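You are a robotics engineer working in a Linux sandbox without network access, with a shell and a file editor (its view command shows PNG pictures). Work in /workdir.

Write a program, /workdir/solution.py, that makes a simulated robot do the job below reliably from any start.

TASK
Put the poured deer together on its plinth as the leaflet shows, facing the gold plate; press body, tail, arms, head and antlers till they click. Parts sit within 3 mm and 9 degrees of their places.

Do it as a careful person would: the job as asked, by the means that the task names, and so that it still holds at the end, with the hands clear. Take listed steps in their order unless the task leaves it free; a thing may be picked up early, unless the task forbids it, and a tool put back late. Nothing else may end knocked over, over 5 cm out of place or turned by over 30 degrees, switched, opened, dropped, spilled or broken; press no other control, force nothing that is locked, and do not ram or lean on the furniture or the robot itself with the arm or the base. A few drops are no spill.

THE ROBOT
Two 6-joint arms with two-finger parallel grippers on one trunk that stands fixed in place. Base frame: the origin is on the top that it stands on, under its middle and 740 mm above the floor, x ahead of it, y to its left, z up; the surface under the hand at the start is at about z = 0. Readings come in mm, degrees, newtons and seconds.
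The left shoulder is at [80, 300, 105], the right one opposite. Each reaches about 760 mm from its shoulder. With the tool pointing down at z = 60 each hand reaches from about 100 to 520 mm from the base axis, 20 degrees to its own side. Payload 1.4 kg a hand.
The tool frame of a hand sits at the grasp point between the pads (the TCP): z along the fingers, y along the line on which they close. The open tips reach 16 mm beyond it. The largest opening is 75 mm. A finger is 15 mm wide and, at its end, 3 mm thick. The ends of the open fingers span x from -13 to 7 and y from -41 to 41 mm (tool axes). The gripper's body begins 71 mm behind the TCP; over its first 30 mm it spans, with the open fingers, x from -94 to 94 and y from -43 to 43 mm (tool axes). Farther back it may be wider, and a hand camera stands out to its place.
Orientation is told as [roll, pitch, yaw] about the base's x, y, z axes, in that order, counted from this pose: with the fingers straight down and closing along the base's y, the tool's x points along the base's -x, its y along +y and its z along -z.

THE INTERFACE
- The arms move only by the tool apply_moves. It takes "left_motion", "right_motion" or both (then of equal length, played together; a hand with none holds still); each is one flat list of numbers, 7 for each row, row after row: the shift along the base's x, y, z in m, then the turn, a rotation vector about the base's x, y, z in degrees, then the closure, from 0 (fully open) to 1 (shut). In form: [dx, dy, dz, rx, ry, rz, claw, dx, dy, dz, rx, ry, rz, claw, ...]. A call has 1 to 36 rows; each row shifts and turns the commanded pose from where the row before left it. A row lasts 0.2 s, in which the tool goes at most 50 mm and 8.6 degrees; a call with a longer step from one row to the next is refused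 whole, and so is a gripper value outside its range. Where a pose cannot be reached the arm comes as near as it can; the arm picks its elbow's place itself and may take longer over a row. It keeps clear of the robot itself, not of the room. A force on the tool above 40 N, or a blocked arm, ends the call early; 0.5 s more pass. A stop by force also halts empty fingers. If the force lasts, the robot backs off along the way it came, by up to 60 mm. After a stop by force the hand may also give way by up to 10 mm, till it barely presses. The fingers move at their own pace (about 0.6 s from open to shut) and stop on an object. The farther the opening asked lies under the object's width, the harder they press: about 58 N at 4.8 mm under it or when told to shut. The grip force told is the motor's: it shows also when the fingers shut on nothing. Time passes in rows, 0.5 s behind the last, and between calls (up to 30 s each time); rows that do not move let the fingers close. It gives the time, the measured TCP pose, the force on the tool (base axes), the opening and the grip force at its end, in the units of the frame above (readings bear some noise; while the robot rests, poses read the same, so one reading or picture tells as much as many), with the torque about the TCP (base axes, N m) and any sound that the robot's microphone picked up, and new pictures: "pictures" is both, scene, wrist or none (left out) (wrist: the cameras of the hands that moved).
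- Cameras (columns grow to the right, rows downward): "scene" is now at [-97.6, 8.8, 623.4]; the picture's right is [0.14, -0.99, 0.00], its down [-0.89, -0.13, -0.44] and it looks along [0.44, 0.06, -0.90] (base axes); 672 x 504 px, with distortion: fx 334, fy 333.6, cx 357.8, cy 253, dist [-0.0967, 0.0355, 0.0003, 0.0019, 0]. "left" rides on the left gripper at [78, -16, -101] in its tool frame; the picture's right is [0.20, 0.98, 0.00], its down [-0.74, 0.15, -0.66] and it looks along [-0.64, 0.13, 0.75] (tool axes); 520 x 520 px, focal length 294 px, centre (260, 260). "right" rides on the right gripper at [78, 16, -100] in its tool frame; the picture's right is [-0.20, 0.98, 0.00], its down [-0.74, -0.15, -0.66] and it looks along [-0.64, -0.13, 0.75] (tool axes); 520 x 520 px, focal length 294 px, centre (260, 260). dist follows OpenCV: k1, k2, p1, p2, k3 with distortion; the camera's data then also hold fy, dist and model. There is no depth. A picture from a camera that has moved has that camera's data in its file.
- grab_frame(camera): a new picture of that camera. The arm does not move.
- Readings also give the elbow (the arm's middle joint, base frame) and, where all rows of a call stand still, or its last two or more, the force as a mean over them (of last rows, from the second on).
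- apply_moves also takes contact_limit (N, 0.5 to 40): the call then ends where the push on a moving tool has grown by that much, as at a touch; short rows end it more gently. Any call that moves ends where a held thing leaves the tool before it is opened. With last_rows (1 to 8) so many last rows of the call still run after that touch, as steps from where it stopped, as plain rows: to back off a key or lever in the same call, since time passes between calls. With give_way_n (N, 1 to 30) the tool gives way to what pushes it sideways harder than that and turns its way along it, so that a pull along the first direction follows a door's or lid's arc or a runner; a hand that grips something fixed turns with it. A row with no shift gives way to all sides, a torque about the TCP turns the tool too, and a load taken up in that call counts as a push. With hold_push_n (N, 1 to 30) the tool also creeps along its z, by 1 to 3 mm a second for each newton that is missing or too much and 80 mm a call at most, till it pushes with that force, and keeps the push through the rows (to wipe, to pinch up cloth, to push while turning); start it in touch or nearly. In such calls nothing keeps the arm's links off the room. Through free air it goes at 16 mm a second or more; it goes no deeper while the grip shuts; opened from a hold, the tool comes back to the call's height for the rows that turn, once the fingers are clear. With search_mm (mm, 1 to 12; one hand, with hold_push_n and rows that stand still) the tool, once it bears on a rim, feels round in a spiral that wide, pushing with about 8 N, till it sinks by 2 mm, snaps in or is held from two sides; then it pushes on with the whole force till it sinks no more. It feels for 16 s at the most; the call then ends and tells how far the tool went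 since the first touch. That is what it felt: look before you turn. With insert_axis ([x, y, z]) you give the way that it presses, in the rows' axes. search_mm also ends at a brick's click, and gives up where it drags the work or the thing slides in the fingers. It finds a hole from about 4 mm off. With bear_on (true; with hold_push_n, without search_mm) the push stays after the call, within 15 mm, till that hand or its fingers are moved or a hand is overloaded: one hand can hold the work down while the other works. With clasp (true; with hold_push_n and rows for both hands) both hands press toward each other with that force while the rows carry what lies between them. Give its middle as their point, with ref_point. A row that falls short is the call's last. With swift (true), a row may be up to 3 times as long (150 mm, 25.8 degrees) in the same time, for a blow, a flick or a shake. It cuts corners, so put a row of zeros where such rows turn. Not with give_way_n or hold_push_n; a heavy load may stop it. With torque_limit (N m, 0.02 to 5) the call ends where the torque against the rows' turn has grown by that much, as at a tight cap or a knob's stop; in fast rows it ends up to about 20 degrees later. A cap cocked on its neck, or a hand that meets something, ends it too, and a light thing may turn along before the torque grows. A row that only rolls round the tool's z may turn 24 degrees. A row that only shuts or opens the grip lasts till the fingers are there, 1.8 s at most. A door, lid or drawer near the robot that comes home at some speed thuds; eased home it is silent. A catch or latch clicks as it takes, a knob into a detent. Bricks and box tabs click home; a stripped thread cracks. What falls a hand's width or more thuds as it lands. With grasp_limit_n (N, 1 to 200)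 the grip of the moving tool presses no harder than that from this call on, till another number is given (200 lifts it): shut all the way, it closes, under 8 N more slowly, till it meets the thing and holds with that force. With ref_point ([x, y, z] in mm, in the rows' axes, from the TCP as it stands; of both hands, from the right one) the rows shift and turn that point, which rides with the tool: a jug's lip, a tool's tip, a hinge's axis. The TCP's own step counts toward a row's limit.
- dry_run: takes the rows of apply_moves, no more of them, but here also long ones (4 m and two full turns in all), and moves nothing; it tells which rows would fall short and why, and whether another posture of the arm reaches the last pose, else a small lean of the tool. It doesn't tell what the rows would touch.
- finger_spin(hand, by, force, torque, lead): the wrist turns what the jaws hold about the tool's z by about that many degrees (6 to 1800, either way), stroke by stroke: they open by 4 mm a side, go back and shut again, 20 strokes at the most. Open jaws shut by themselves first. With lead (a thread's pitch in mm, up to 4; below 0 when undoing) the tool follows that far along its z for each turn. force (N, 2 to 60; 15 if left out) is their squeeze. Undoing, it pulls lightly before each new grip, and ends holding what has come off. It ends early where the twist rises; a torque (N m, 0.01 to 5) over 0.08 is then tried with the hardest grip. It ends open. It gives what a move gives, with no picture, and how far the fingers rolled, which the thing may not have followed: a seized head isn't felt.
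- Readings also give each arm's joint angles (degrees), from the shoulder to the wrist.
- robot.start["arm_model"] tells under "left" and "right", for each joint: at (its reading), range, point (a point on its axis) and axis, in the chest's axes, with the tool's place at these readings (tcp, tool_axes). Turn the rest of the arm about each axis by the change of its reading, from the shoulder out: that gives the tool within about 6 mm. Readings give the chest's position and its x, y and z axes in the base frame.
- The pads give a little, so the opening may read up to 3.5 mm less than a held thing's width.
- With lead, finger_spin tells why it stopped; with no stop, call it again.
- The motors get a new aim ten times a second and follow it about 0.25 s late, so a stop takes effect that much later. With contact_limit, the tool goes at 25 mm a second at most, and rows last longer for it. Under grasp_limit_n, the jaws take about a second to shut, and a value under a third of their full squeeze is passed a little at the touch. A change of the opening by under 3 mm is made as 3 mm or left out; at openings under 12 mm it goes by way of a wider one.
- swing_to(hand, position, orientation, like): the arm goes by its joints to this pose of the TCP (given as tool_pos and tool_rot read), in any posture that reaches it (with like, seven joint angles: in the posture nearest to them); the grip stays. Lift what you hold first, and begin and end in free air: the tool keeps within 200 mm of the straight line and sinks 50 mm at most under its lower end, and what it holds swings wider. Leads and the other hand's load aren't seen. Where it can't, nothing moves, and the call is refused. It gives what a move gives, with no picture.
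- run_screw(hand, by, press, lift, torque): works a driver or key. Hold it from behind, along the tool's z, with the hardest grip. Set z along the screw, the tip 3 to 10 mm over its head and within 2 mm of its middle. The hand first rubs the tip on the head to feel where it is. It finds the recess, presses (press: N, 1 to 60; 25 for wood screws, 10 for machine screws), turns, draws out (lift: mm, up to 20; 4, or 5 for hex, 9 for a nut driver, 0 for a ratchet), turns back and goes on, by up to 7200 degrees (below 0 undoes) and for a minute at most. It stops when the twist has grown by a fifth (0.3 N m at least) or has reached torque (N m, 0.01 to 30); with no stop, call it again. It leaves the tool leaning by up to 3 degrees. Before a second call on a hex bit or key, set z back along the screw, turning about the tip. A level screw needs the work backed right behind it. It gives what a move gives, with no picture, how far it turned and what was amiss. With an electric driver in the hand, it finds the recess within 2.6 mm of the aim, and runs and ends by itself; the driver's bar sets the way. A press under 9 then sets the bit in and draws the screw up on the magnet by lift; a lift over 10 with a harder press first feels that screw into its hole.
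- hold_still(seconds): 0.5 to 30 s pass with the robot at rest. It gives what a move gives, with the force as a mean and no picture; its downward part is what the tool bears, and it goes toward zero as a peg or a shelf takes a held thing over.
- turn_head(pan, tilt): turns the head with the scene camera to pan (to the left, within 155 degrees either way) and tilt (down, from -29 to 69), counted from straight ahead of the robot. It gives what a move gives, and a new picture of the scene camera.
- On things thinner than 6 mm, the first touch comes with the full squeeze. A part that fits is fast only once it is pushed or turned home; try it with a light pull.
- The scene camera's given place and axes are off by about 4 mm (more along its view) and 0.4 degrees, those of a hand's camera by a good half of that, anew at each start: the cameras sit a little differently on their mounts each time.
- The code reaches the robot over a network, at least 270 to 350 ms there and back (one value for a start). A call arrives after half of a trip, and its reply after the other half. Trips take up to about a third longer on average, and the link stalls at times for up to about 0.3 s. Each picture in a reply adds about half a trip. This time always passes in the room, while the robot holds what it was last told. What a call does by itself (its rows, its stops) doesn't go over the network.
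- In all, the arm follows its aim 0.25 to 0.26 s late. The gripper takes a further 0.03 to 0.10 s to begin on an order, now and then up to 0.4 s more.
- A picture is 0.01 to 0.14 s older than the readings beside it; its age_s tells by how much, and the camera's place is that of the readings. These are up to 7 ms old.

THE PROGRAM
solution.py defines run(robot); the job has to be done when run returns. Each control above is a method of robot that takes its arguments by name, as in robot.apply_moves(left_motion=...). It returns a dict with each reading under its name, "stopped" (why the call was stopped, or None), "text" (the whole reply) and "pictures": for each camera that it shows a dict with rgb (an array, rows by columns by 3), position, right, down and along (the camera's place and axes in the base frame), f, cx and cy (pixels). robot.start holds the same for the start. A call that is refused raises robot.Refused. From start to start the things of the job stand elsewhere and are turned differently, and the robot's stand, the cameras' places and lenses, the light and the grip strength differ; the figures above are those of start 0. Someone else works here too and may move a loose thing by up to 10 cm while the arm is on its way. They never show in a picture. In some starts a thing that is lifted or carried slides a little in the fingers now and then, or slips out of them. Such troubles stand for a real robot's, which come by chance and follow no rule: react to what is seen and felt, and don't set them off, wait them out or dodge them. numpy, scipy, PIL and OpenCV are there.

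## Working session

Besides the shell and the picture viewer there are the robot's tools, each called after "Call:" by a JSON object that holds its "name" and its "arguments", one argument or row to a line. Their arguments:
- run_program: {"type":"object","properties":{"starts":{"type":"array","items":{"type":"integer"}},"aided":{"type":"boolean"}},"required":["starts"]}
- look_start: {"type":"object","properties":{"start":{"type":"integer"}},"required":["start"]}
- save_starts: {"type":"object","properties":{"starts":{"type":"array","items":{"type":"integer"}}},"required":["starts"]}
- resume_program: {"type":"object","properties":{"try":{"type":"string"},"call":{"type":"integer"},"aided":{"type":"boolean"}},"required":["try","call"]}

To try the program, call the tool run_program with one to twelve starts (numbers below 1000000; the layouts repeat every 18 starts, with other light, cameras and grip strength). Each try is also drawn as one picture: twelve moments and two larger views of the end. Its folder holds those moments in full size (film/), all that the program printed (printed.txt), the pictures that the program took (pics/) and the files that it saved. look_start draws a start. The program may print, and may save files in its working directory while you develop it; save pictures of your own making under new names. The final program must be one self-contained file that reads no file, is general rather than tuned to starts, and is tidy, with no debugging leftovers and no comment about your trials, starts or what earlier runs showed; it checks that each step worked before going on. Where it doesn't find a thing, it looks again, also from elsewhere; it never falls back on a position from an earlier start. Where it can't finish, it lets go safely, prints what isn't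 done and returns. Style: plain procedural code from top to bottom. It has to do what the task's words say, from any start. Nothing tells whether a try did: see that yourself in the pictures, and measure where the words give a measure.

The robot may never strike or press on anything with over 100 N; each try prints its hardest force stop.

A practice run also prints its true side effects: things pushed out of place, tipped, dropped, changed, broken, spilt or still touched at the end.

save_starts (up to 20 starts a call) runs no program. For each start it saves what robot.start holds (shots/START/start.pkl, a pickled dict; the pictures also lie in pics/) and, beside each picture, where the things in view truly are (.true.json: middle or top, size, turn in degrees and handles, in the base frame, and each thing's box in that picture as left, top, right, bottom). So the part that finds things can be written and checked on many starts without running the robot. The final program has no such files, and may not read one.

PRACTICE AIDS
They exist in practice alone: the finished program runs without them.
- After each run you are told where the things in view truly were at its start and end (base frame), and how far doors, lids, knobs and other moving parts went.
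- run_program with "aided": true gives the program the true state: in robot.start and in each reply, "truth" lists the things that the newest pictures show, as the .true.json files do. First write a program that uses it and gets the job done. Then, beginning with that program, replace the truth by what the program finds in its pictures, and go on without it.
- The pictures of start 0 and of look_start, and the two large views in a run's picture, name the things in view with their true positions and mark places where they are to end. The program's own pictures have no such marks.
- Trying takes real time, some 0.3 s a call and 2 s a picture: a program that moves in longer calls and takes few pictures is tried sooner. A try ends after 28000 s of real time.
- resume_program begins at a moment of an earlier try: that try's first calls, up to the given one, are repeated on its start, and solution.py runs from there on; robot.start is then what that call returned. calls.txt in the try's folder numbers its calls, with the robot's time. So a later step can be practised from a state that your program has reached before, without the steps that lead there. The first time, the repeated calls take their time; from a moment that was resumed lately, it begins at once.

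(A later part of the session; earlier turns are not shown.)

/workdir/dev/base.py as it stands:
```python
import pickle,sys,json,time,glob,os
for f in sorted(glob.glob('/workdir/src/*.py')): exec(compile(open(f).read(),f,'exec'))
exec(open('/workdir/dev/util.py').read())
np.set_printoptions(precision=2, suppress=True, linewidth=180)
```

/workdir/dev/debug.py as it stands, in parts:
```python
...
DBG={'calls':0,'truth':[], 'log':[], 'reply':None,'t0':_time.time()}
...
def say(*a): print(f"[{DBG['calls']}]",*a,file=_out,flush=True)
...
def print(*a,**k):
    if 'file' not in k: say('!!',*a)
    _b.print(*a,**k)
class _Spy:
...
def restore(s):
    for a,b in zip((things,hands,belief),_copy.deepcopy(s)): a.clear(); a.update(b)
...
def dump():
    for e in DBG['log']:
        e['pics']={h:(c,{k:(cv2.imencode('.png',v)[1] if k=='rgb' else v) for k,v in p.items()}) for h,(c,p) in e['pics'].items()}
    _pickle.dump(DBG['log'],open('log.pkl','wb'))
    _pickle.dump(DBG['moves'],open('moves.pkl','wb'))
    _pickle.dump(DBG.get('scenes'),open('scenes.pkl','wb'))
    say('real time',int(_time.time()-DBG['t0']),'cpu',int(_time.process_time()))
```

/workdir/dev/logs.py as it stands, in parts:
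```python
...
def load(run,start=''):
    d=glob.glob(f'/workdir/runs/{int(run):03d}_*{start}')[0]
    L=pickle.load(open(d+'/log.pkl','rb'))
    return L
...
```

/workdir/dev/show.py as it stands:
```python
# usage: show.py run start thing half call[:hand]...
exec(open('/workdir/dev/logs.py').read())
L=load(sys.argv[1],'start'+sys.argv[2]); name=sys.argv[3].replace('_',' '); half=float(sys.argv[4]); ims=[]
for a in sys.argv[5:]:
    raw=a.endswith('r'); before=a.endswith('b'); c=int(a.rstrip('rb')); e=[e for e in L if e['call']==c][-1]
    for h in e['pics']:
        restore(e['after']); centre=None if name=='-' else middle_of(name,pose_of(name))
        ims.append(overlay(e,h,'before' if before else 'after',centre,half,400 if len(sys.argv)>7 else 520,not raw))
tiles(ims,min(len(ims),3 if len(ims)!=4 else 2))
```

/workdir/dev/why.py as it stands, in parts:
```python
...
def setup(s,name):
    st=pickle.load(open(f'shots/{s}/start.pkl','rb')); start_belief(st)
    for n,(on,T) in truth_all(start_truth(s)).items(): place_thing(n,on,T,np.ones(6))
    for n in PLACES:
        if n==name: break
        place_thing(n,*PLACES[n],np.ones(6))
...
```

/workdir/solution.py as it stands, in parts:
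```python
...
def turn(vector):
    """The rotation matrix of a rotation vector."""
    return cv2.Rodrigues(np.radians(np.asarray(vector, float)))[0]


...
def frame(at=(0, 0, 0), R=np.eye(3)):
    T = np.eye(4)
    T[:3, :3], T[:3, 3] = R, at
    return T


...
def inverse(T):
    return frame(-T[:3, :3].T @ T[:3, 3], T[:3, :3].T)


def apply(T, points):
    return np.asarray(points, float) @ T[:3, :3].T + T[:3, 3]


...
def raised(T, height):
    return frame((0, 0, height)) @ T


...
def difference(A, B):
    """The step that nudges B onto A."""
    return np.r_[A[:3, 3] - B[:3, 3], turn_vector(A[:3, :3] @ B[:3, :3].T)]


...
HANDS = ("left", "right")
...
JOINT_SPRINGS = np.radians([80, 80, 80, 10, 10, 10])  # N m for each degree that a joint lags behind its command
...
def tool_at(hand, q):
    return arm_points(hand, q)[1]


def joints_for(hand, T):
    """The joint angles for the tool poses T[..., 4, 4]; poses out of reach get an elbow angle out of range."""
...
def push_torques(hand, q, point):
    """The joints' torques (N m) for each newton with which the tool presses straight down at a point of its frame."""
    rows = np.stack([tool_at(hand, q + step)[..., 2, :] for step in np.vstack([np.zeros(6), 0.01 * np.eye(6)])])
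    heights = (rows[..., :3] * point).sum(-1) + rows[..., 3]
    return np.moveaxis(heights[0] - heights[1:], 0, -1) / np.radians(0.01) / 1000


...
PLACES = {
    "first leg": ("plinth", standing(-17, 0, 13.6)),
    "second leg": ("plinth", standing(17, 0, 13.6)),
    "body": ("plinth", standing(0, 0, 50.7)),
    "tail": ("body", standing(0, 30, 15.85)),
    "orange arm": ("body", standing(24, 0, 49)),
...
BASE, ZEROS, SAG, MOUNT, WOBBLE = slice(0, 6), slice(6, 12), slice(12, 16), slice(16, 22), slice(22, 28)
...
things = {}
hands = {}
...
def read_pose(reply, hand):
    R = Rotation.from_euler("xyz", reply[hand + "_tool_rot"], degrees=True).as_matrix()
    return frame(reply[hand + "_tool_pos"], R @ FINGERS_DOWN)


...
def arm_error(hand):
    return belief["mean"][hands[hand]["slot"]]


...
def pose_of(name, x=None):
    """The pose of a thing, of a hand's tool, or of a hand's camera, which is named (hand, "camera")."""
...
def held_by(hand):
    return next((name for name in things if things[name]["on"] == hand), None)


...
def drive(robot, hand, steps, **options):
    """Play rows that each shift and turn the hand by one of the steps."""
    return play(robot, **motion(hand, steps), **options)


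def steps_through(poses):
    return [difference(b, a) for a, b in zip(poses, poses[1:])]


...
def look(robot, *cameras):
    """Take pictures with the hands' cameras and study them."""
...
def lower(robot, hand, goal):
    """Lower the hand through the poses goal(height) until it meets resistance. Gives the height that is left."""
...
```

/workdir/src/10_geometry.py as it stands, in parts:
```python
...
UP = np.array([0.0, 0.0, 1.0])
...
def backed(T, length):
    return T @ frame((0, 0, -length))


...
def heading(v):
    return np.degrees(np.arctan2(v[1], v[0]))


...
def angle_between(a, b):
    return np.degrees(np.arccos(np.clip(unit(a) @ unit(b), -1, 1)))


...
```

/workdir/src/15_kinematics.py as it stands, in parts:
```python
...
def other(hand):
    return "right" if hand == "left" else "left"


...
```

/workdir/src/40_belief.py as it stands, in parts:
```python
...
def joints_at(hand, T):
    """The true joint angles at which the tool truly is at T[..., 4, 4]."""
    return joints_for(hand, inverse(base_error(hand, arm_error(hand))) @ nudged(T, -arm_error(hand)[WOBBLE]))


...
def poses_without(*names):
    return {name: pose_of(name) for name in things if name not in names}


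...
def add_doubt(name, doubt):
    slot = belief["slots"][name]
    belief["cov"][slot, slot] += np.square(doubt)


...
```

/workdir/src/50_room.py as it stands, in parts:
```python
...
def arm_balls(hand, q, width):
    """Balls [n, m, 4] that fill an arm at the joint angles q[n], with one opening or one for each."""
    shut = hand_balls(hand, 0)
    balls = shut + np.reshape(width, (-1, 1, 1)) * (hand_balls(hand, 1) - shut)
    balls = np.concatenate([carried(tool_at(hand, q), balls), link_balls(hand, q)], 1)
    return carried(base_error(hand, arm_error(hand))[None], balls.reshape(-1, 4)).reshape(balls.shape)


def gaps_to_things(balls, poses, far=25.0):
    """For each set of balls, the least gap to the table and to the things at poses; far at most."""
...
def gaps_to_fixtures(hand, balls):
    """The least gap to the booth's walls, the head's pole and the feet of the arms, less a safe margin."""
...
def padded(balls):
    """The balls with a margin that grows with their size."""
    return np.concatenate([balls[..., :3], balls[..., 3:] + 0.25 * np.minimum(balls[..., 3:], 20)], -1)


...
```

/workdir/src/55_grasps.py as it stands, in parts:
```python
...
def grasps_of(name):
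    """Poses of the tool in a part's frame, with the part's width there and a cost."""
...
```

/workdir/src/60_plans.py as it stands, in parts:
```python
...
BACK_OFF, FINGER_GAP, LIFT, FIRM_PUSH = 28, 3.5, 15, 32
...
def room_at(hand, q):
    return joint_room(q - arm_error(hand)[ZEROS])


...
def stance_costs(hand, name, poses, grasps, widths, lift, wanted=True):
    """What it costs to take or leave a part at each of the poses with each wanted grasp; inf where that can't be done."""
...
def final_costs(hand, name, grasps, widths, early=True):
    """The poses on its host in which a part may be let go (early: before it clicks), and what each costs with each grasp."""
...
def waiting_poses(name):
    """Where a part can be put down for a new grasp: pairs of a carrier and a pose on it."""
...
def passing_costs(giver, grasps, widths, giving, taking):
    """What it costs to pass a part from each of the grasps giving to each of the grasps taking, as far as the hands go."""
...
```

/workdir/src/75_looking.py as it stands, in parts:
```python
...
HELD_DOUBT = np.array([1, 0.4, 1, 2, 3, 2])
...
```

View /workdir/view/a.png

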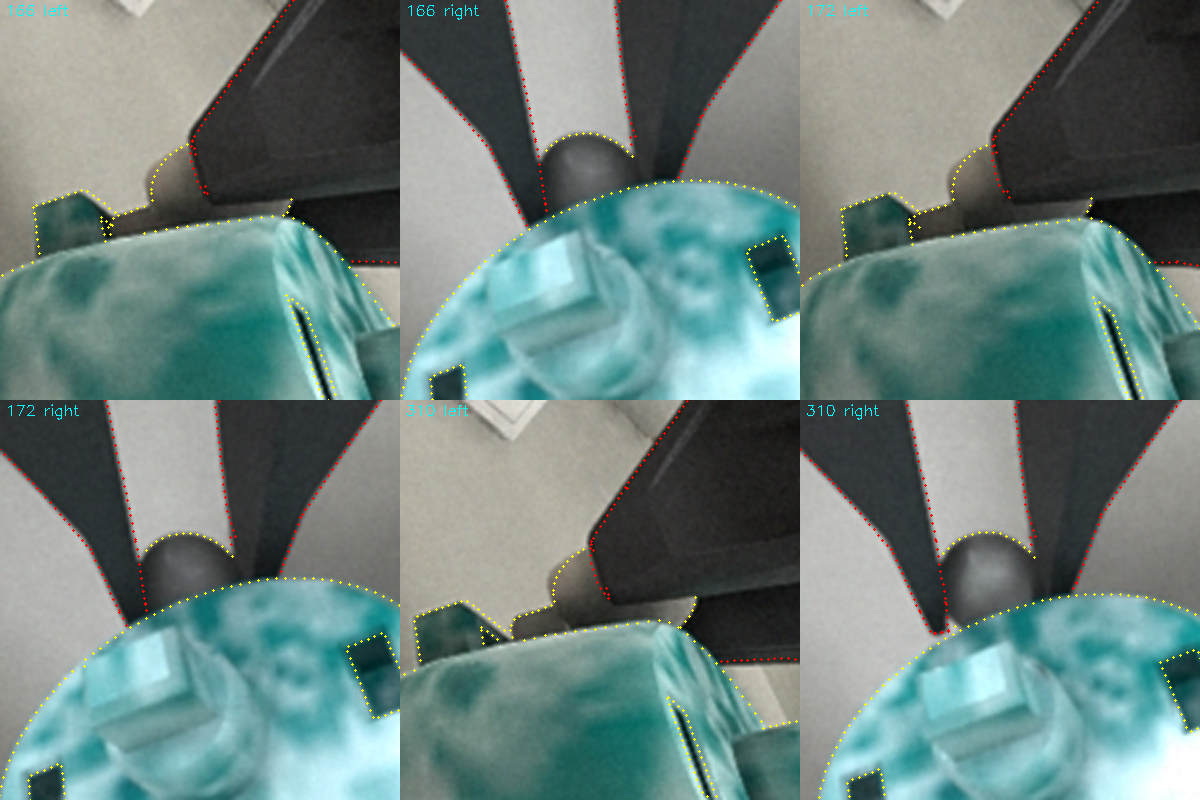

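```bash
cd /workdir && sed -n '366,369p' runs/022_start7/calls.txt | cut -c1-150; cat > dev/mkr.py <<'E'
# usage: mkr.py script run:start:call ...   builds solution.py with embedded beliefs; the one whose hand pose matches robot.start is used
import sys,pickle,base64,zlib,glob
snaps=[]
for a in sys.argv[2:]:
    r,s,c=a.split(':'); L=pickle.load(open(f'/workdir/runs/{int(r):03d}_start{s}/log.pkl','rb'))
    e=[e for e in L if e['call']<=int(c)][-1]; snaps.append((int(c),e['after']))
src=''.join(open(f).read() for f in sorted(glob.glob('/workdir/src/*.py')))+open('/workdir/dev/debug.py').read()
src+=f'''
import zlib as _z, base64 as _64
_SNAPS=_pickle.loads(_z.decompress(_64.b64decode({base64.b64encode(zlib.compress(pickle.dumps(snaps)))!r})))
def run(robot):
    c,s=min(_SNAPS,key=lambda s:sum(np.linalg.norm(s[1][1][h]['read'][:3,3]-robot.start[h+'_tool_pos']) for h in HANDS))
    restore(s); DBG['calls']=c; robot=_Spy(robot)
    for h in HANDS: hands[h]['read'],hands[h]['width']=read_pose(robot.start,h),robot.start[h+'_grip_width']
    try: script(robot)
    except Exception: say(_tb.format_exc())
    finally: dump()
'''+open(f'/workdir/dev/{sys.argv[1]}.py').read()
open('/workdir/solution.py','w').write(src); compile(src,'s','exec'); print('built')
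E
cat > dev/r1.py <<'E'
def script(robot):
    hand=[h for h in HANDS if held_by(h)][0]; name=held_by(hand); on,seat=PLACES[name]
    def goal(height): return raised(pose_of(on) @ seat, height) @ inverse(things[name]["pose"])
    def rep(tag): say(tag,difference(pose_of(name),pose_of(on)@seat),'F',DBG['reply'][hand+'_force'],DBG['reply'][hand+'_torque'])
    lower(robot,hand,goal); look(robot,*HANDS); rep('contact')
    q, point = joints_for(hand, hands[hand]["read"]), things[name]["pose"][:3, 3]
    torques = push_torques(hand, q, point); flex = np.r_[0, arm_error(hand)[SAG] * torques[1:5], 0]; lag=torques / JOINT_SPRINGS + flex
    T0=hands[hand]['read']; P=apply(T0,point)
    def cmd(force,tw): return tool_at(hand,joints_for(hand,frame(P)@frame(R=turn(tw))@frame(-P)@T0)+force*lag)
    state=[0,np.zeros(3)]
    def go(force,tw,n):
        tw=np.array(tw,float)
        drive(robot,hand,steps_through([cmd(state[0]+(force-state[0])*t,state[1]+(tw-state[1])*t) for t in np.linspace(0,1,n+1)])); state[:]=[force,tw]
        rep(f'{force} {tw}')
    go(6,(0,0,0),4); look(robot,*HANDS); rep('seen')
    for a in (2,4,6,2,-2,-4,-6,-2,0): go(6,(0,0,a),3)
    look(robot,*HANDS); rep('seen')
    for tw in ((3,0,0),(0,3,0),(-3,0,0),(0,-3,0),(0,0,0)): go(6,tw,4)
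    look(robot,*HANDS); rep('seen')
    for f in (10,14,18,22): go(f,(0,0,0),4)
    go(2,(0,0,0),8); look(robot,*HANDS); rep('seen')
E
python dev/mkr.py r1 22:7:367 22:5:166
```

```text
366 845.5 s apply_moves
367 846.5 s apply_moves
368 851.7 s apply_moves
369 852.8 s apply_moves
built
```

Call:
{"name": "resume_program", "arguments": {
  "try": "022_start7",
  "call": 367,
  "aided": true
}}

```text
start 7: the program ran to its end; ended at 896 s after 26 calls; force stops 0; side effects: deer head is still touched; picture: runs/023_start7/film.png
truly, at the start (base frame, mm): figure plinth middle [236.0, 231.0, 32.0], turned -56.0 degrees; deer leg middle [167.0, 116.0, 18.0], turned 32.0 degrees; deer leg middle [394.0, 91.0, 18.0], turned 17.0 degrees; bell collar middle [454.0, -288.0, 6.0], turned 14.0 degrees; deer body middle [403.0, 347.0, 37.0], turned -58.0 degrees; deer head middle [406.0, 507.0, 23.0], turned 146.0 degrees; deer tail middle [283.0, -159.0, 51.0], turned -74.0 degrees; deer arm middle [298.0, 2.0, 10.0], turned 8.0 degrees; antler middle [260.0, -122.0, 61.0], turned -164.0 degrees; deer arm middle [299.0, 60.0, 10.0], turned -155.0 degrees; antler middle [295.0, -243.0, 61.0], turned 16.0 degrees; figure parts rack middle [279.0, -160.0, 22.0], turned -74.0 degrees; deer leaflet middle [618.0, -10.0, 133.0], turned -83.0 degrees
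truly, at the end (base frame, mm): figure plinth middle [236.0, 231.0, 32.0], turned -58.0 degrees; deer leg middle [245.0, 216.0, 32.0], turned 19.0 degrees; deer leg middle [227.0, 245.0, 32.0], turned 20.0 degrees; bell collar middle [232.0, 228.0, 106.0], turned -55.0 degrees; deer body middle [240.0, 233.0, 87.0], turned -58.0 degrees; deer head middle [233.0, 228.0, 140.0], turned -56.0 degrees; deer tail middle [265.0, 249.0, 74.0], turned -57.0 degrees; deer arm middle [255.0, 200.0, 89.0], turned -58.0 degrees; antler middle [261.0, -122.0, 61.0], turned -162.0 degrees; deer arm middle [217.0, 261.0, 89.0], turned -58.0 degrees; figure parts rack middle [279.0, -161.0, 22.0], turned -74.0 degrees; deer leaflet middle [618.0, -10.0, 133.0], turned -83.0 degrees
```

Call:
{"name": "resume_program", "arguments": {
  "try": "022_start5",
  "call": 166,
  "aided": true
}}

```text
start 5: the program ran to its end; ended at 457 s after 26 calls; force stops 0; side effects: deer tail is still touched; picture: runs/024_start5/film.png
truly, at the start (base frame, mm): figure plinth middle [302.0, 137.0, 32.0], turned -95.0 degrees; deer leg middle [173.0, 225.0, 18.0], turned -47.0 degrees; deer leg middle [129.0, 431.0, 18.0], turned 48.0 degrees; bell collar middle [171.0, 305.0, 6.0], turned 159.0 degrees; deer body middle [358.0, 401.0, 37.0], turned 79.0 degrees; deer head middle [328.0, 256.0, 23.0], turned -170.0 degrees; deer tail middle [247.0, -123.0, 51.0], turned -69.0 degrees; deer arm middle [282.0, -68.0, 10.0], turned -69.0 degrees; antler middle [221.0, -88.0, 61.0], turned -159.0 degrees; deer arm middle [178.0, 46.0, 10.0], turned 17.0 degrees; antler middle [268.0, -206.0, 61.0], turned 21.0 degrees; figure parts rack middle [244.0, -125.0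, 22.0], turned -69.0 degrees; deer leaflet middle [609.0, 124.0, 133.0], turned -88.0 degrees
truly, at the end (base frame, mm): figure plinth middle [302.0, 136.0, 32.0], turned -96.0 degrees; deer leg middle [304.0, 153.0, 32.0], turned -52.0 degrees; deer leg middle [301.0, 119.0, 32.0], turned -169.0 degrees; bell collar middle [171.0, 305.0, 6.0], turned 159.0 degrees; deer body middle [307.0, 135.0, 87.0], turned -96.0 degrees; deer head middle [328.0, 256.0, 23.0], turned -170.0 degrees; deer tail middle [336.0, 132.0, 74.0], turned -95.0 degrees; deer arm middle [282.0, -68.0, 10.0], turned -69.0 degrees; antler middle [221.0, -88.0, 61.0], turned -159.0 degrees; deer arm middle [178.0, 46.0, 10.0], turned 17.0 degrees; antler middle [267.0, -206.0, 61.0], turned 22.0 degrees; deer leaflet middle [609.0, 124.0, 133.0], turned -88.0 degrees; figure parts rack middle [244.0, -125.0, 22.0], turned -68.0 degrees
```

```bash
cd /workdir; for d in $(ls -d runs/* | tail -2); do echo $d; cut -c1-150 $d/out.txt; done
```

```text
runs/023_start7
[367] above [ 0.1 -0.4 14.7  0.  -0.4  0.2]
[368]   ~ stopped in row 10 (left hand): touch
[368] down [ 0.6  0.3  8.2 -0.1 -0.6  0.3] F [0.3, -0.6, 0.8]
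[369] look lr rack:100 plin:89 body:86 head:71 file:82 coll:90 grar:89 tail:94 right:89 sele:97 orar:95
[369] contact [ 0.4 -0.   8.   0.8 -0.2  0.4] F [-1.3, -0.2, -0.4] [0.01, 0.0, 0.0]
[370] 6 [0. 0. 0.] [-0.1 -0.4  7.   0.9  0.3  0.4] F [0.9, 0.8, 5.6] [-0.03, -0.03, 0.02]
[371] look lr rack:97 plin:90 body:83 head:69 file:94 coll:90 grar:91 tail:86 right:90 sele:97 orar:98
[371] seen [0.2 0.1 7.4 1.  0.2 0.4] F [-0.2, -0.4, 5.8] [0.02, -0.02, 0.03]
[372] 6 [0. 0. 2.] [ 0.2 -0.   7.3  1.2  0.3  1.9] F [-0.4, 1.3, 5.1] [0.03, -0.03, 0.0]
[373] 6 [0. 0. 4.] [0.4 0.3 7.2 1.2 0.3 2.9] F [-0.7, 0.1, 4.5] [0.03, -0.03, -0.16]
[374] 6 [0. 0. 6.] [0.3 0.4 7.2 1.2 0.2 4. ] F [-0.7, 0.5, 6.0] [0.0, -0.08, -0.38]
[375] 6 [0. 0. 2.] [-0.  -0.2  7.1  1.1  0.4  2.6] F [0.4, 0.9, 4.2] [-0.01, 0.01, 0.0]
[376] 6 [ 0.  0. -2.] [-0.1 -0.5  7.   1.   0.5 -0.2] F [-0.6, -0.7, 5.9] [0.05, -0.07, 0.21]
[377] 6 [ 0.  0. -4.] [-0.2 -0.6  7.   0.8  0.5 -1. ] F [-0.8, -0.5, 4.4] [0.01, -0.03, 0.27]
[378] 6 [ 0.  0. -6.] [-0.1  0.   7.   0.6  0.4 -3.1] F [-1.1, 0.2, 4.3] [0.03, -0.07, 0.38]
[379] 6 [ 0.  0. -2.] [-0.4 -0.2  6.9  1.1  0.5 -2. ] F [-0.8, 0.6, 4.6] [-0.03, -0.04, 0.03]
[380] 6 [0. 0. 0.] [-0.4 -0.1  6.7  1.1  0.4  0. ] F [0.2, 0.7, 6.7] [0.0, -0.01, -0.03]
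[381] look lr rack:90 plin:84 body:79 head:73 file:81 coll:98 grar:58 tail:84 right:91 sele:82
[381] seen [-0.   0.   6.8  1.2  0.4  0.2] F [-0.2, 1.1, 6.5] [0.02, 0.0, -0.01]
[382] 6 [3. 0. 0.] [0.1 0.2 6.7 4.  0.3 0.3] F [0.1, 0.5, 5.4] [0.0, -0.03, 0.01]
[383] 6 [0. 3. 0.] [0.1 0.7 6.3 1.2 3.4 0.5] F [-0.3, -0.2, 4.6] [0.02, -0.04, -0.03]
[384] 6 [-3.  0.  0.] [ 0.2  0.4  6.4 -1.5  0.9  0.6] F [0.3, -1.6, 5.2] [0.04, 0.01, -0.03]
[385] 6 [ 0. -3.  0.] [-0.1 -0.1  5.7  0.9 -2.3  0.3] F [0.1, -0.3, 3.7] [-0.05, 0.03, 0.01]
[386] 6 [0. 0. 0.] [0.3 0.4 5.7 0.9 0.6 0.6] F [-0.9, -0.2, 4.0] [0.02, -0.06, 0.01]
[387] look lr rack:91 plin:85 body:83 head:70 file:82 coll:95 grar:58 tail:88 right:90 sele:100 orar:52
[387] seen [0.1 0.1 5.8 1.  0.6 0.9] F [-0.4, -0.1, 3.9] [0.0, -0.07, -0.03]
[388] 10 [0. 0. 0.] [-0.4 -0.4  5.6  1.   0.7  0.7] F [0.8, 0.2, 8.6] [0.01, -0.04, 0.01]
[389] 14 [0. 0. 0.] [-0.5 -0.5  4.9  1.   0.7  0.8] F [1.1, -0.7, 13.8] [0.0, -0.04, -0.03]
[390] 18 [0. 0. 0.] [-0.8 -0.3  4.4  1.   1.   0.8] F [-0.2, 0.8, 15.9] [0.03, -0.07, -0.02]
[391] 22 [0. 0. 0.] [-0.9 -1.   3.3  1.   1.   0.6] F [0.3, 0.7, 19.9] [-0.01, -0.07, 0.01]
[392] 2 [0. 0. 0.] [0.3 0.2 4.7 1.2 0.8 0.8] F [-0.3, -0.7, -2.4] [-0.03, 0.0, 0.03]
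[393] look lr rack:100 plin:89 body:78 head:74 file:88 coll:96 grar:63 tail:86 right:89 sele:100 orar:55
[393] seen [0.  0.  4.4 1.2 0.9 1. ] F [-0.4, 0.2, -1.0] [0.01, -0.03, -0.01]
[393] real time 575 cpu 9
runs/024_start5
[166] above [-0.4  0.5  9.6 -0.4  0.7 -0. ]
[167]   ~ stopped in row 7 (right hand): touch
[167] down [-0.4 -0.1  7.1  0.2  0.4 -0.1] F [0.1, -0.1, -0.1]
[168] look lr plin:70 body:83 head:85 file:100 tail:85 left:80 sele:82
[168] contact [-0.5  0.1  7.   0.2  0.4 -0. ] F [0.5, -0.6, -0.1] [0.0, 0.0, -0.03]
[169] 6 [0. 0. 0.] [-0.4 -1.1  4.2 -1.2  0.2 -0.2] F [0.2, -0.6, 5.1] [0.06, 0.04, -0.07]
[170] look lr plin:75 body:83 head:82 file:96 tail:94 left:80 sele:100
[170] seen [-0.2  0.1  6.1 -0.7  0.4  0.3] F [-0.9, -0.7, 6.1] [0.04, 0.02, -0.03]
[171] 6 [0. 0. 2.] [ 0.9 -0.6  6.4 -0.8  0.5  0.9] F [-1.0, 0.7, 4.0] [0.07, 0.04, -0.15]
[172] 6 [0. 0. 4.] [ 0.9 -0.5  6.5 -1.1  0.8  2.8] F [-1.2, 0.1, 4.4] [0.11, 0.02, -0.16]
[173] 6 [0. 0. 6.] [ 0.9 -0.5  6.8 -1.1  1.3  4.8] F [0.3, 0.4, 5.4] [0.07, 0.02, -0.19]
[174] 6 [0. 0. 2.] [ 0.2 -0.7  1.9 -1.3  1.1  2.6] F [0.2, 0.0, 5.3] [-0.04, 0.06, -0.04]
[175] 6 [ 0.  0. -2.] [ 0.2 -0.8  1.7 -1.4  0.4 -0.7] F [0.6, 2.7, 6.3] [-0.09, 0.04, 0.11]
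[176] 6 [ 0.  0. -4.] [ 0.8 -1.2  1.6 -0.9 -0.4 -2.8] F [1.5, 1.7, 6.0] [-0.14, 0.0, 0.16]
[177] 6 [ 0.  0. -6.] [ 0.9 -1.2  1.4 -1.1 -0.9 -4.7] F [2.1, 0.9, 5.9] [-0.1, 0.02, 0.14]
[178] 6 [ 0.  0. -2.] [ 1.8 -1.8  1.2 -1.5 -0.5 -2.3] F [0.5, -0.7, 4.2] [0.0, -0.01, -0.01]
[179] 6 [0. 0. 0.] [ 2.2 -1.6  1.6 -1.6 -0.1 -0.5] F [0.6, 1.4, 4.8] [-0.02, -0.07, -0.1]
[180] look lr plin:66 body:78 head:81 file:79 tail:79 left:79 sele:86
[180] seen [ 0.4 -1.   1.  -1.4  0.1 -0.2] F [-0.2, 2.3, 4.0] [-0.02, 0.01, -0.05]
[181] 6 [3. 0. 0.] [-0.5 -1.2  1.   1.2  0.2 -0.5] F [0.1, 3.1, 4.5] [-0.16, 0.04, -0.09]
[182] 6 [0. 3. 0.] [-0.1 -0.8  0.8 -1.3  3.3 -0. ] F [-1.9, -1.7, 3.0] [0.06, -0.09, -0.13]
[183] 6 [-3.  0.  0.] [-1.9  0.5  1.2 -3.8  0.9  0.6] F [2.3, 2.6, 5.0] [0.04, 0.02, -0.01]
[184] 6 [ 0. -3.  0.] [-2.3  0.   0.3 -1.2 -2.1  0.6] F [-1.2, -0.3, 4.8] [0.05, 0.11, -0.08]
[185] 6 [0. 0. 0.] [-0.3 -1.2  0.7 -1.5 -0.2  0.3] F [-0.5, -0.3, 3.8] [-0.02, 0.01, -0.02]
[186] look lr plin:63 body:80 head:83 file:98 tail:81 left:80 sele:87
[186] seen [ 0.1 -0.6  0.9 -1.4 -0.1  0.6] F [0.1, 0.9, 4.6] [-0.02, 0.03, 0.01]
[187] 10 [0. 0. 0.] [-0.2 -1.4 -0.7 -1.5  0.3  0.6] F [0.7, 2.2, 10.8] [0.0, 0.01, -0.02]
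[188] 14 [0. 0. 0.] [-1.6 -2.2 -2.4 -2.   0.5  0.5] F [0.0, 1.7, 13.0] [0.04, 0.04, -0.02]
[189]   ~ heard: snap
[189] 18 [0. 0. 0.] [-1.7 -2.5 -4.4 -2.5  0.3  0.5] F [0.2, 3.6, 16.0] [-0.02, 0.15, 0.0]
[190] 22 [0. 0. 0.] [-2.9 -4.  -7.3 -3.1  0.5  0.5] F [0.0, 2.9, 20.6] [0.07, 0.16, -0.03]
[191] 2 [0. 0. 0.] [ 0.6 -0.1  1.4 -1.3  0.3  0.3] F [0.1, -0.2, 0.1] [-0.13, -0.12, 0.0]
[192] look lr plin:61 body:76 head:81 file:79 left:76 tail:92 sele:83
[192] seen [ 0.3 -0.7  0.2 -1.6  0.2  0.4] F [-1.1, 0.5, 1.3] [-0.15, -0.07, -0.01]
[192] real time 262 cpu 5
```

```bash
cd /workdir && cat > dev/r2.py <<'E'
def script(robot):
    hand=[h for h in HANDS if held_by(h)][0]; name=held_by(hand); on,seat=PLACES[name]
    def rep(tag): say(tag,difference(pose_of(name),pose_of(on)@seat),'F',DBG['reply'][hand+'_force'],DBG['reply'][hand+'_torque'])
    def goal(height): return raised(pose_of(on) @ seat, height) @ inverse(things[name]["pose"])
    lower(robot,hand,goal)
    q, point = joints_for(hand, hands[hand]["read"]), things[name]["pose"][:3, 3]
    torques = push_torques(hand, q, point); flex = np.r_[0, arm_error(hand)[SAG] * torques[1:5], 0]; lag=torques / JOINT_SPRINGS + flex
    f0=0
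    for f in (8,12,16,20,24,28,32,36):
        drive(robot,hand,steps_through(tool_at(hand,q+np.linspace(f0,f,5)[:,None]*lag)),grasp_limit_n=201-1.5); f0=f
        add_doubt(name,HELD_DOUBT); look(robot,*HANDS); rep(f)
E
python dev/mkr.py r2 22:7:367; python dev/show.py 23 7 collar 40 369 393r
```

```text
built
```

Call:
{"name": "resume_program", "arguments": {
  "try": "022_start7",
  "call": 367,
  "aided": true
}}

```text
start 7: the program ran to its end; ended at 884 s after 17 calls; force stops 0; side effects: deer head is still touched; picture: runs/025_start7/film.png
truly, at the start (base frame, mm): figure plinth middle [236.0, 231.0, 32.0], turned -56.0 degrees; deer leg middle [167.0, 116.0, 18.0], turned 32.0 degrees; deer leg middle [394.0, 91.0, 18.0], turned 17.0 degrees; bell collar middle [454.0, -288.0, 6.0], turned 14.0 degrees; deer body middle [403.0, 347.0, 37.0], turned -58.0 degrees; deer head middle [406.0, 507.0, 23.0], turned 146.0 degrees; deer tail middle [283.0, -159.0, 51.0], turned -74.0 degrees; deer arm middle [298.0, 2.0, 10.0], turned 8.0 degrees; antler middle [260.0, -122.0, 61.0], turned -164.0 degrees; deer arm middle [299.0, 60.0, 10.0], turned -155.0 degrees; antler middle [295.0, -243.0, 61.0], turned 16.0 degrees; figure parts rack middle [279.0, -160.0, 22.0], turned -74.0 degrees; deer leaflet middle [618.0, -10.0, 133.0], turned -83.0 degrees
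truly, at the end (base frame, mm): figure plinth middle [236.0, 230.0, 32.0], turned -56.0 degrees; deer leg middle [246.0, 216.0, 32.0], turned 21.0 degrees; deer leg middle [227.0, 244.0, 32.0], turned 22.0 degrees; bell collar middle [232.0, 228.0, 106.0], turned -53.0 degrees; deer body middle [240.0, 233.0, 87.0], turned -56.0 degrees; deer head middle [233.0, 228.0, 136.0], turned -56.0 degrees; deer tail middle [264.0, 250.0, 74.0], turned -55.0 degrees; deer arm middle [256.0, 201.0, 89.0], turned -56.0 degrees; antler middle [261.0, -122.0, 61.0], turned -162.0 degrees; deer arm middle [216.0, 260.0, 89.0], turned -56.0 degrees; figure parts rack middle [279.0, -161.0, 22.0], turned -74.0 degrees; deer leaflet middle [618.0, -10.0, 133.0], turned -83.0 degrees
```

```bash
cd /workdir; for d in $(ls -d runs/* | tail -1); do echo $d; cut -c1-150 $d/out.txt; done
```

```text
runs/025_start7
[367] above [ 0.1 -0.4 14.7  0.  -0.4  0.2]
[368]   ~ stopped in row 10 (left hand): touch
[368] down [ 0.6  0.2  8.1 -0.  -0.7  0.4] F [0.1, -0.4, 1.2]
[370] look lr rack:100 plin:89 body:85 head:72 file:88 coll:90 grar:87 tail:88 right:89 sele:97 orar:95
[370] 8 [0.3 0.  6.9 0.9 0.3 0.4] F [0.3, 0.9, 7.1] [0.05, -0.02, 0.05]
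[372] look lr rack:94 plin:89 body:84 head:71 file:94 coll:89 grar:95 tail:86 right:90 sele:97 orar:98
[372] 12 [0.3 0.2 5.7 0.9 0.6 0.2] F [0.1, -0.1, 10.2] [-0.02, -0.06, 0.02]
[374] look lr rack:100 plin:89 body:82 head:72 file:88 coll:97 grar:90 tail:90 right:89 sele:97 orar:96
[374] 16 [0.2 0.2 5.2 1.1 0.8 0.3] F [0.8, -0.2, 12.6] [-0.01, -0.07, 0.01]
[376] look lr rack:100 plin:89 body:85 head:71 file:87 coll:95 grar:91 tail:96 right:87 sele:97 orar:96
[376] 20 [0.3 0.1 4.4 0.9 0.7 0.1] F [0.5, -0.3, 18.2] [-0.01, -0.09, -0.02]
[378] look lr rack:81 plin:89 body:82 head:70 file:94 coll:94 grar:95 tail:92 right:86 sele:97 orar:98
[378] 24 [0.3 0.1 3.9 0.7 0.7 0.1] F [0.0, 0.3, 19.7] [-0.03, -0.1, -0.01]
[379]   ~ heard: snap
[380] look lr rack:100 plin:90 body:84 head:76 file:100 coll:97 grar:86 tail:88 right:85 sele:97 orar:98
[380] 28 [0.2 0.  0.2 1.2 1.3 0.1] F [2.3, 1.2, 21.1] [-0.01, -0.16, -0.01]
[382] look lr rack:59 plin:83 body:86 head:76 file:94 coll:98 grar:94 tail:85 right:84 sele:97 orar:96
[382] 32 [ 0.1  0.4 -0.1  0.7  0.8 -0. ] F [1.2, 0.8, 22.9] [-0.03, -0.23, 0.0]
[384] look lr rack:62 plin:89 body:86 head:76 file:94 coll:93 grar:91 tail:92 right:83 sele:97 orar:100
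[384] 36 [ 0.3 -0.   0.   0.3  0.7  0.1] F [1.2, 1.0, 26.6] [-0.03, -0.22, -0.03]
[384] real time 65 cpu 12
```

View /workdir/view/a.png

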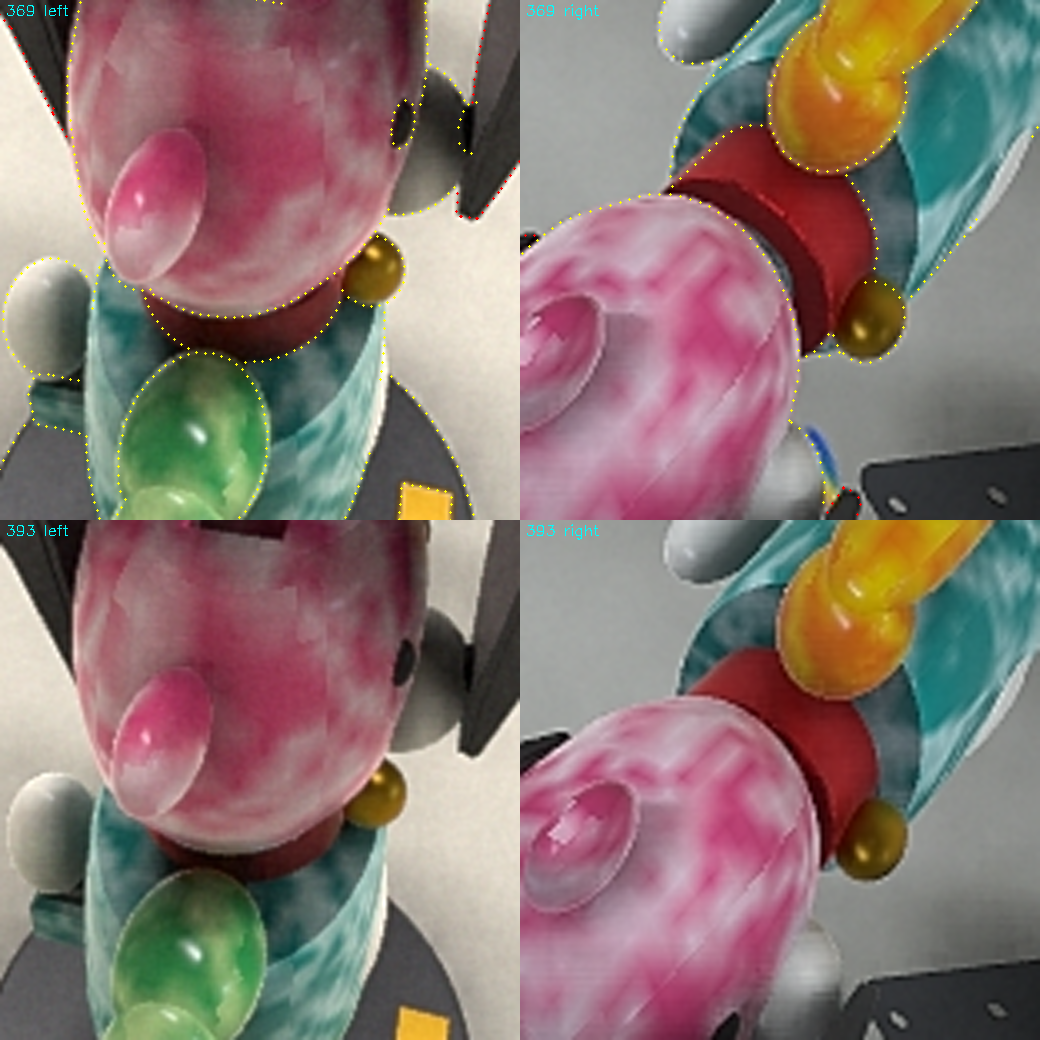

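```bash
cd /workdir && python dev/why.py 5:collar 10:gold_antler; cat > /tmp/c.py <<'E'
exec(open('/workdir/dev/why.py').read().split("if __name__")[0])
setup(5,'collar'); name='collar'; G,W,D=grasps_of(name); P=pose_of(name)
T=P@G; ok=(T[:,2,2]<0.1)&(T[:,2,3]+15*T[:,2,2]>1)
for h in HANDS:
    q=np.stack([joints_at(h,S) for S in (T,raised(T,LIFT),backed(T,14),backed(T,28))],1); room=room_at(h,q)
    balls=padded(arm_balls(h,q[:,0],W+7)); gt=gaps_to_things(balls,poses_without(name),8); gf=gaps_to_fixtures(h,balls)
    sc=np.where(ok,np.minimum(np.minimum(room.min(1),gt+3),gf+3),-99)
    for g in np.argsort(-sc)[:5]: print(h,q[g,0].round(),'room',room[g].round(1),'gap',gt[g].round(1),gf[g].round(1),'tilt',int(angle_between(T[g,:3,2],-UP)))
E
python /tmp/c.py
```

```text
== 5:collar 1006 at [169. 301.   0.] up [0. 0. 1.] x 159 final [302. 137. 100.] -95
   left start 1 4.5 z[ 0.4  0.2 -0.9] x[0.8 0.4 0.5] p[ 0. -3. 10.]
       final 58 of 158 1.1 z[ 0.  0. -1.] x[-0.7  0.7  0. ] p[ 0.  0. 10.] ; 1.2 z[ 0.3  0.  -1. ] x[1.  0.  0.3] p[-1. -4. 10.] ; 1.3 z[ 0.  0. -1.] x[ 0.7 -0.7  0. ] p[ 0.  0. 10.]
   right start 3 7.0 z[ 0.2 -0.7 -0.7] x[-0.2  0.7 -0.7] p[-1.  2.  9.] ; 7.0 z[ 0.4 -0.6 -0.7] x[-0.4  0.6 -0.7] p[-1.  2.  9.]
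       final 27 of 81 2.8 z[-0.4  0.4 -0.9] x[ 0.6 -0.6 -0.5] p[ 1. -1. 10.] ; 2.9 z[-0.5  0.  -0.9] x[ 0.9  0.  -0.5] p[ 2. -4. 10.] ; 3.2 z[-0.5  0.1 -0.9] x[ 0.8 -0.2 -0.5] p[ 0. -4. 10.]
== 10:gold_antler 1022 at [ 326. -168.   44.] up [0. 0. 1.] x -153 final [192.  57. 158.] 159
   left start 7 2.1 z[ 0.4  0.2 -0.9] x[0.8 0.4 0.5] p[-1. -1. 10.] ; 2.9 z[ 0.6  0.4 -0.7] x[0.6 0.4 0.7] p[-2. -1. 10.]
       final 48 of 78 0.6 z[-0.5  0.  -0.9] x[ 0.9  0.  -0.5] p[ 4. -0. 20.] ; 1.0 z[-0.6  0.  -0.8] x[ 0.8  0.  -0.6] p[ 5. -0. 19.] ; 1.3 z[-0.3  0.  -0.9] x[ 0.9  0.  -0.3] p[ 3. -0. 14.]
   right start 63 0.2 z[ 0.  0. -1.] x[1. 0. 0.] p[ 3. -0. 20.] ; 0.5 z[-0.2  0.  -1. ] x[ 1.   0.  -0.2] p[ 4. -0. 20.]
       final 10 of 18 4.2 z[ 0.4 -0.2 -0.9] x[ 0.8 -0.4  0.5] p[-1.  1. 10.] ; 4.5 z[ 0.6 -0.4 -0.7] x[ 0.6 -0.4  0.7] p[-2.  1. 10.] ; 4.6 z[ 0.6 -0.4 -0.7] x[-0.6  0.4 -0.7] p[-2.  1. 10.]
left [ -6.  12. 131.  67.  88.   3.] room [3.4 3.3 5.6 5.6] gap 1.6 34.5 tilt 30
left [-21.  10. 134.  65.  81.  16.] room [4.8 2.5 4.2 3.8] gap 1.6 36.6 tilt 30
left [-29.   7. 137.  64.  78.  22.] room [3.2 0.8 2.4 1.9] gap 1.6 33.3 tilt 30
left [-17.  -7. 141.  60.  85.  21.] room [2.6 0.7 1.7 1. ] gap 1.9 23.4 tilt 14
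left [  2.  12. 130.  67.  92.  -3.] room [0.6 0.5 3.  5.3] gap -2.8 30.9 tilt 30
right [ 76.  51.  65.  21.  74. -17.] room [39.2 37.2 42.2 45. ] gap 0.2 3.9 tilt 45
right [79. 49. 69. 17. 86. -4.] room [43.3 41.4 46.2 46.3] gap 0.2 1.0 tilt 45
right [ 74.  56.  55.  32.  63. -31.] room [28.5 26.  31.3 33.6] gap 0.2 7.4 tilt 45
right [82. 49. 68. 18. 99.  9.] room [42.2 40.3 43.1 42.8] gap 0.2 -6.1 tilt 45
right [ 84.  53.  62.  25. 111.  22.] room [35.6 33.5 38.6 39.7] gap 0.2 -19.1 tilt 45
```

```bash
cd /workdir && cat > /tmp/c.py <<'E'
exec(open('/workdir/dev/why.py').read().split("if __name__")[0])
name='gold antler'; setup(10,name); G,W,D=grasps_of(name); P=pose_of(name)
S={h:stance_costs(h,name,[P],G,W,15)[0]+D for h in HANDS}; F={h:final_costs(h,name,G,W)[1].min(0)+D for h in HANDS}
def lst(c):
    out={}
    for g in np.flatnonzero(np.isfinite(c)):
        k=tuple(apply(G[g],(-1.5,0,9)).round(-1).astype(int)[[0,2]]); out.setdefault(k,set()).add((int(round(angle_between(G[g][:3,2],-UP),-1)),int(round(heading(G[g][:3,2]),-1))))
    return {k:sorted(v) for k,v in out.items()}
for h in HANDS: print(h,'start',lst(S[h])); print(h,'final',lst(F[h]))
stops=waiting_poses(name)
R={h:stance_costs(h,name,[pose_of(o)@p for o,p in stops],G,W,15).min(0)+D for h in HANDS}
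for h in HANDS:
    for tag,A in (('start',S),('rack',R),('any',{h:D for h in HANDS})):
        a,b=np.flatnonzero(np.isfinite(A[h])),np.flatnonzero(np.isfinite(F[other(h)]))
        c=passing_costs(h,G,W,a,b); print(h,tag,len(a),len(b),np.isfinite(c).sum(),(c+A[h][a,None]+F[other(h)][b]).min())
    print(h,'rack direct',(R[h]+F[h]).min())
E
python /tmp/c.py 2>&1 | sed 's/np.int64//g'
```

```text
left start {((0), (10)): [(30, 30), (40, 30), (60, 30), (60, 40)]}
left final {((0), (20)): [(20, 180), (30, 180), (40, 180), (50, 180), (60, 180)], ((0), (10)): [(10, 170), (10, 180), (20, 180), (30, 180), (40, 180), (50, 180), (60, 180)], ((10), (20)): [(20, 180), (30, 180), (40, 180), (50, 180), (60, 180)], ((10), (30)): [(20, 180), (30, 180), (40, 180), (50, 180), (60, 180)], ((0), (30)): [(30, 180), (40, 180), (50, 180), (60, 180)], ((20), (30)): [(40, 180), (50, 180), (60, 180)]}
right start {((0), (20)): [(0, 0), (10, 0), (10, 180), (20, 180), (30, 180), (40, 180), (50, 180)], ((0), (10)): [(0, 0), (10, -170), (10, -30), (10, 30), (10, 170), (10, 180), (20, 180), (30, 180), (40, -170), (40, 170), (40, 180), (50, 180)], ((0), (0)): [(0, 0), (10, -170), (10, 10), (10, 170), (10, 180), (30, -170), (30, 170), (30, 180)], ((10), (30)): [(0, 0), (10, 0), (10, 180), (20, 180), (30, 180), (40, 180), (50, 180), (60, 180)], ((0), (30)): [(30, 180), (40, 180), (50, 180), (60, 180)], ((10), (20)): [(0, 0), (10, 0), (10, 180), (20, 180), (30, 180), (40, 180), (50, 180)]}
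right final {((0), (10)): [(30, -30), (40, -30), (60, -40), (60, -30), (80, -60), (90, -60)]}
left start 7 10 0 inf
left rack 34 10 0 inf
left any 1022 10 80 5.7076078249265905
left rack direct inf
right start 63 48 0 inf
right rack 146 48 25 11.42440983791434
right any 1022 48 8692 2.72641379001074
right rack direct 8.834481673143824
```

```bash
cd /workdir && cat > /tmp/c.py <<'E'
import re,glob,collections,numpy as np
S=collections.defaultdict(list)
for f in ['runs/022_start4/out.txt','runs/022_start5/out.txt','runs/022_start7/out.txt']:
    for l in open(f):
        if '] look' in l and int(l[1:l.index(']')])<(320 if 'start4' in f else 450):
            for n,v in re.findall(r'(\w+):(\d+)',l):
                if not(n=='head' and 'start4' in f): S[n].append(int(v))
for n,v in S.items(): print(n,len(v),np.percentile(v,[0,2,5,10,25,50]).round())
E
python /tmp/c.py; python dev/show.py 22 4 - 100 334 353 23 2>&1 | tail -1;  python dev/show.py 22 4 plinth 120 334 353; cp view/a.png view/b.png; python dev/show.py 22 0 rack 150 11 13 18 28
```

```text
orar 135 [46. 59. 66. 78. 86. 94.]
right 129 [47. 64. 70. 75. 84. 91.]
rack 138 [65. 76. 78. 81. 86. 91.]
goan 90 [54. 65. 78. 85. 88. 94.]
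blan 63 [72. 80. 82. 89. 96. 99.]
tail 149 [47. 70. 72. 78. 82. 88.]
body 167 [58. 77. 80. 82. 85. 89.]
coll 73 [66. 80. 83. 85. 92. 98.]
plin 206 [51. 60. 67. 74. 78. 88.]
left 124 [46. 60. 67. 73. 79. 86.]
grar 155 [68. 81. 83. 86. 91. 95.]
file 147 [52. 68. 74. 83. 92. 95.]
sele 147 [61. 70. 76. 79. 88. 93.]
head 80 [65. 68. 70. 72. 77. 84.]
IndexError: list index out of range
```

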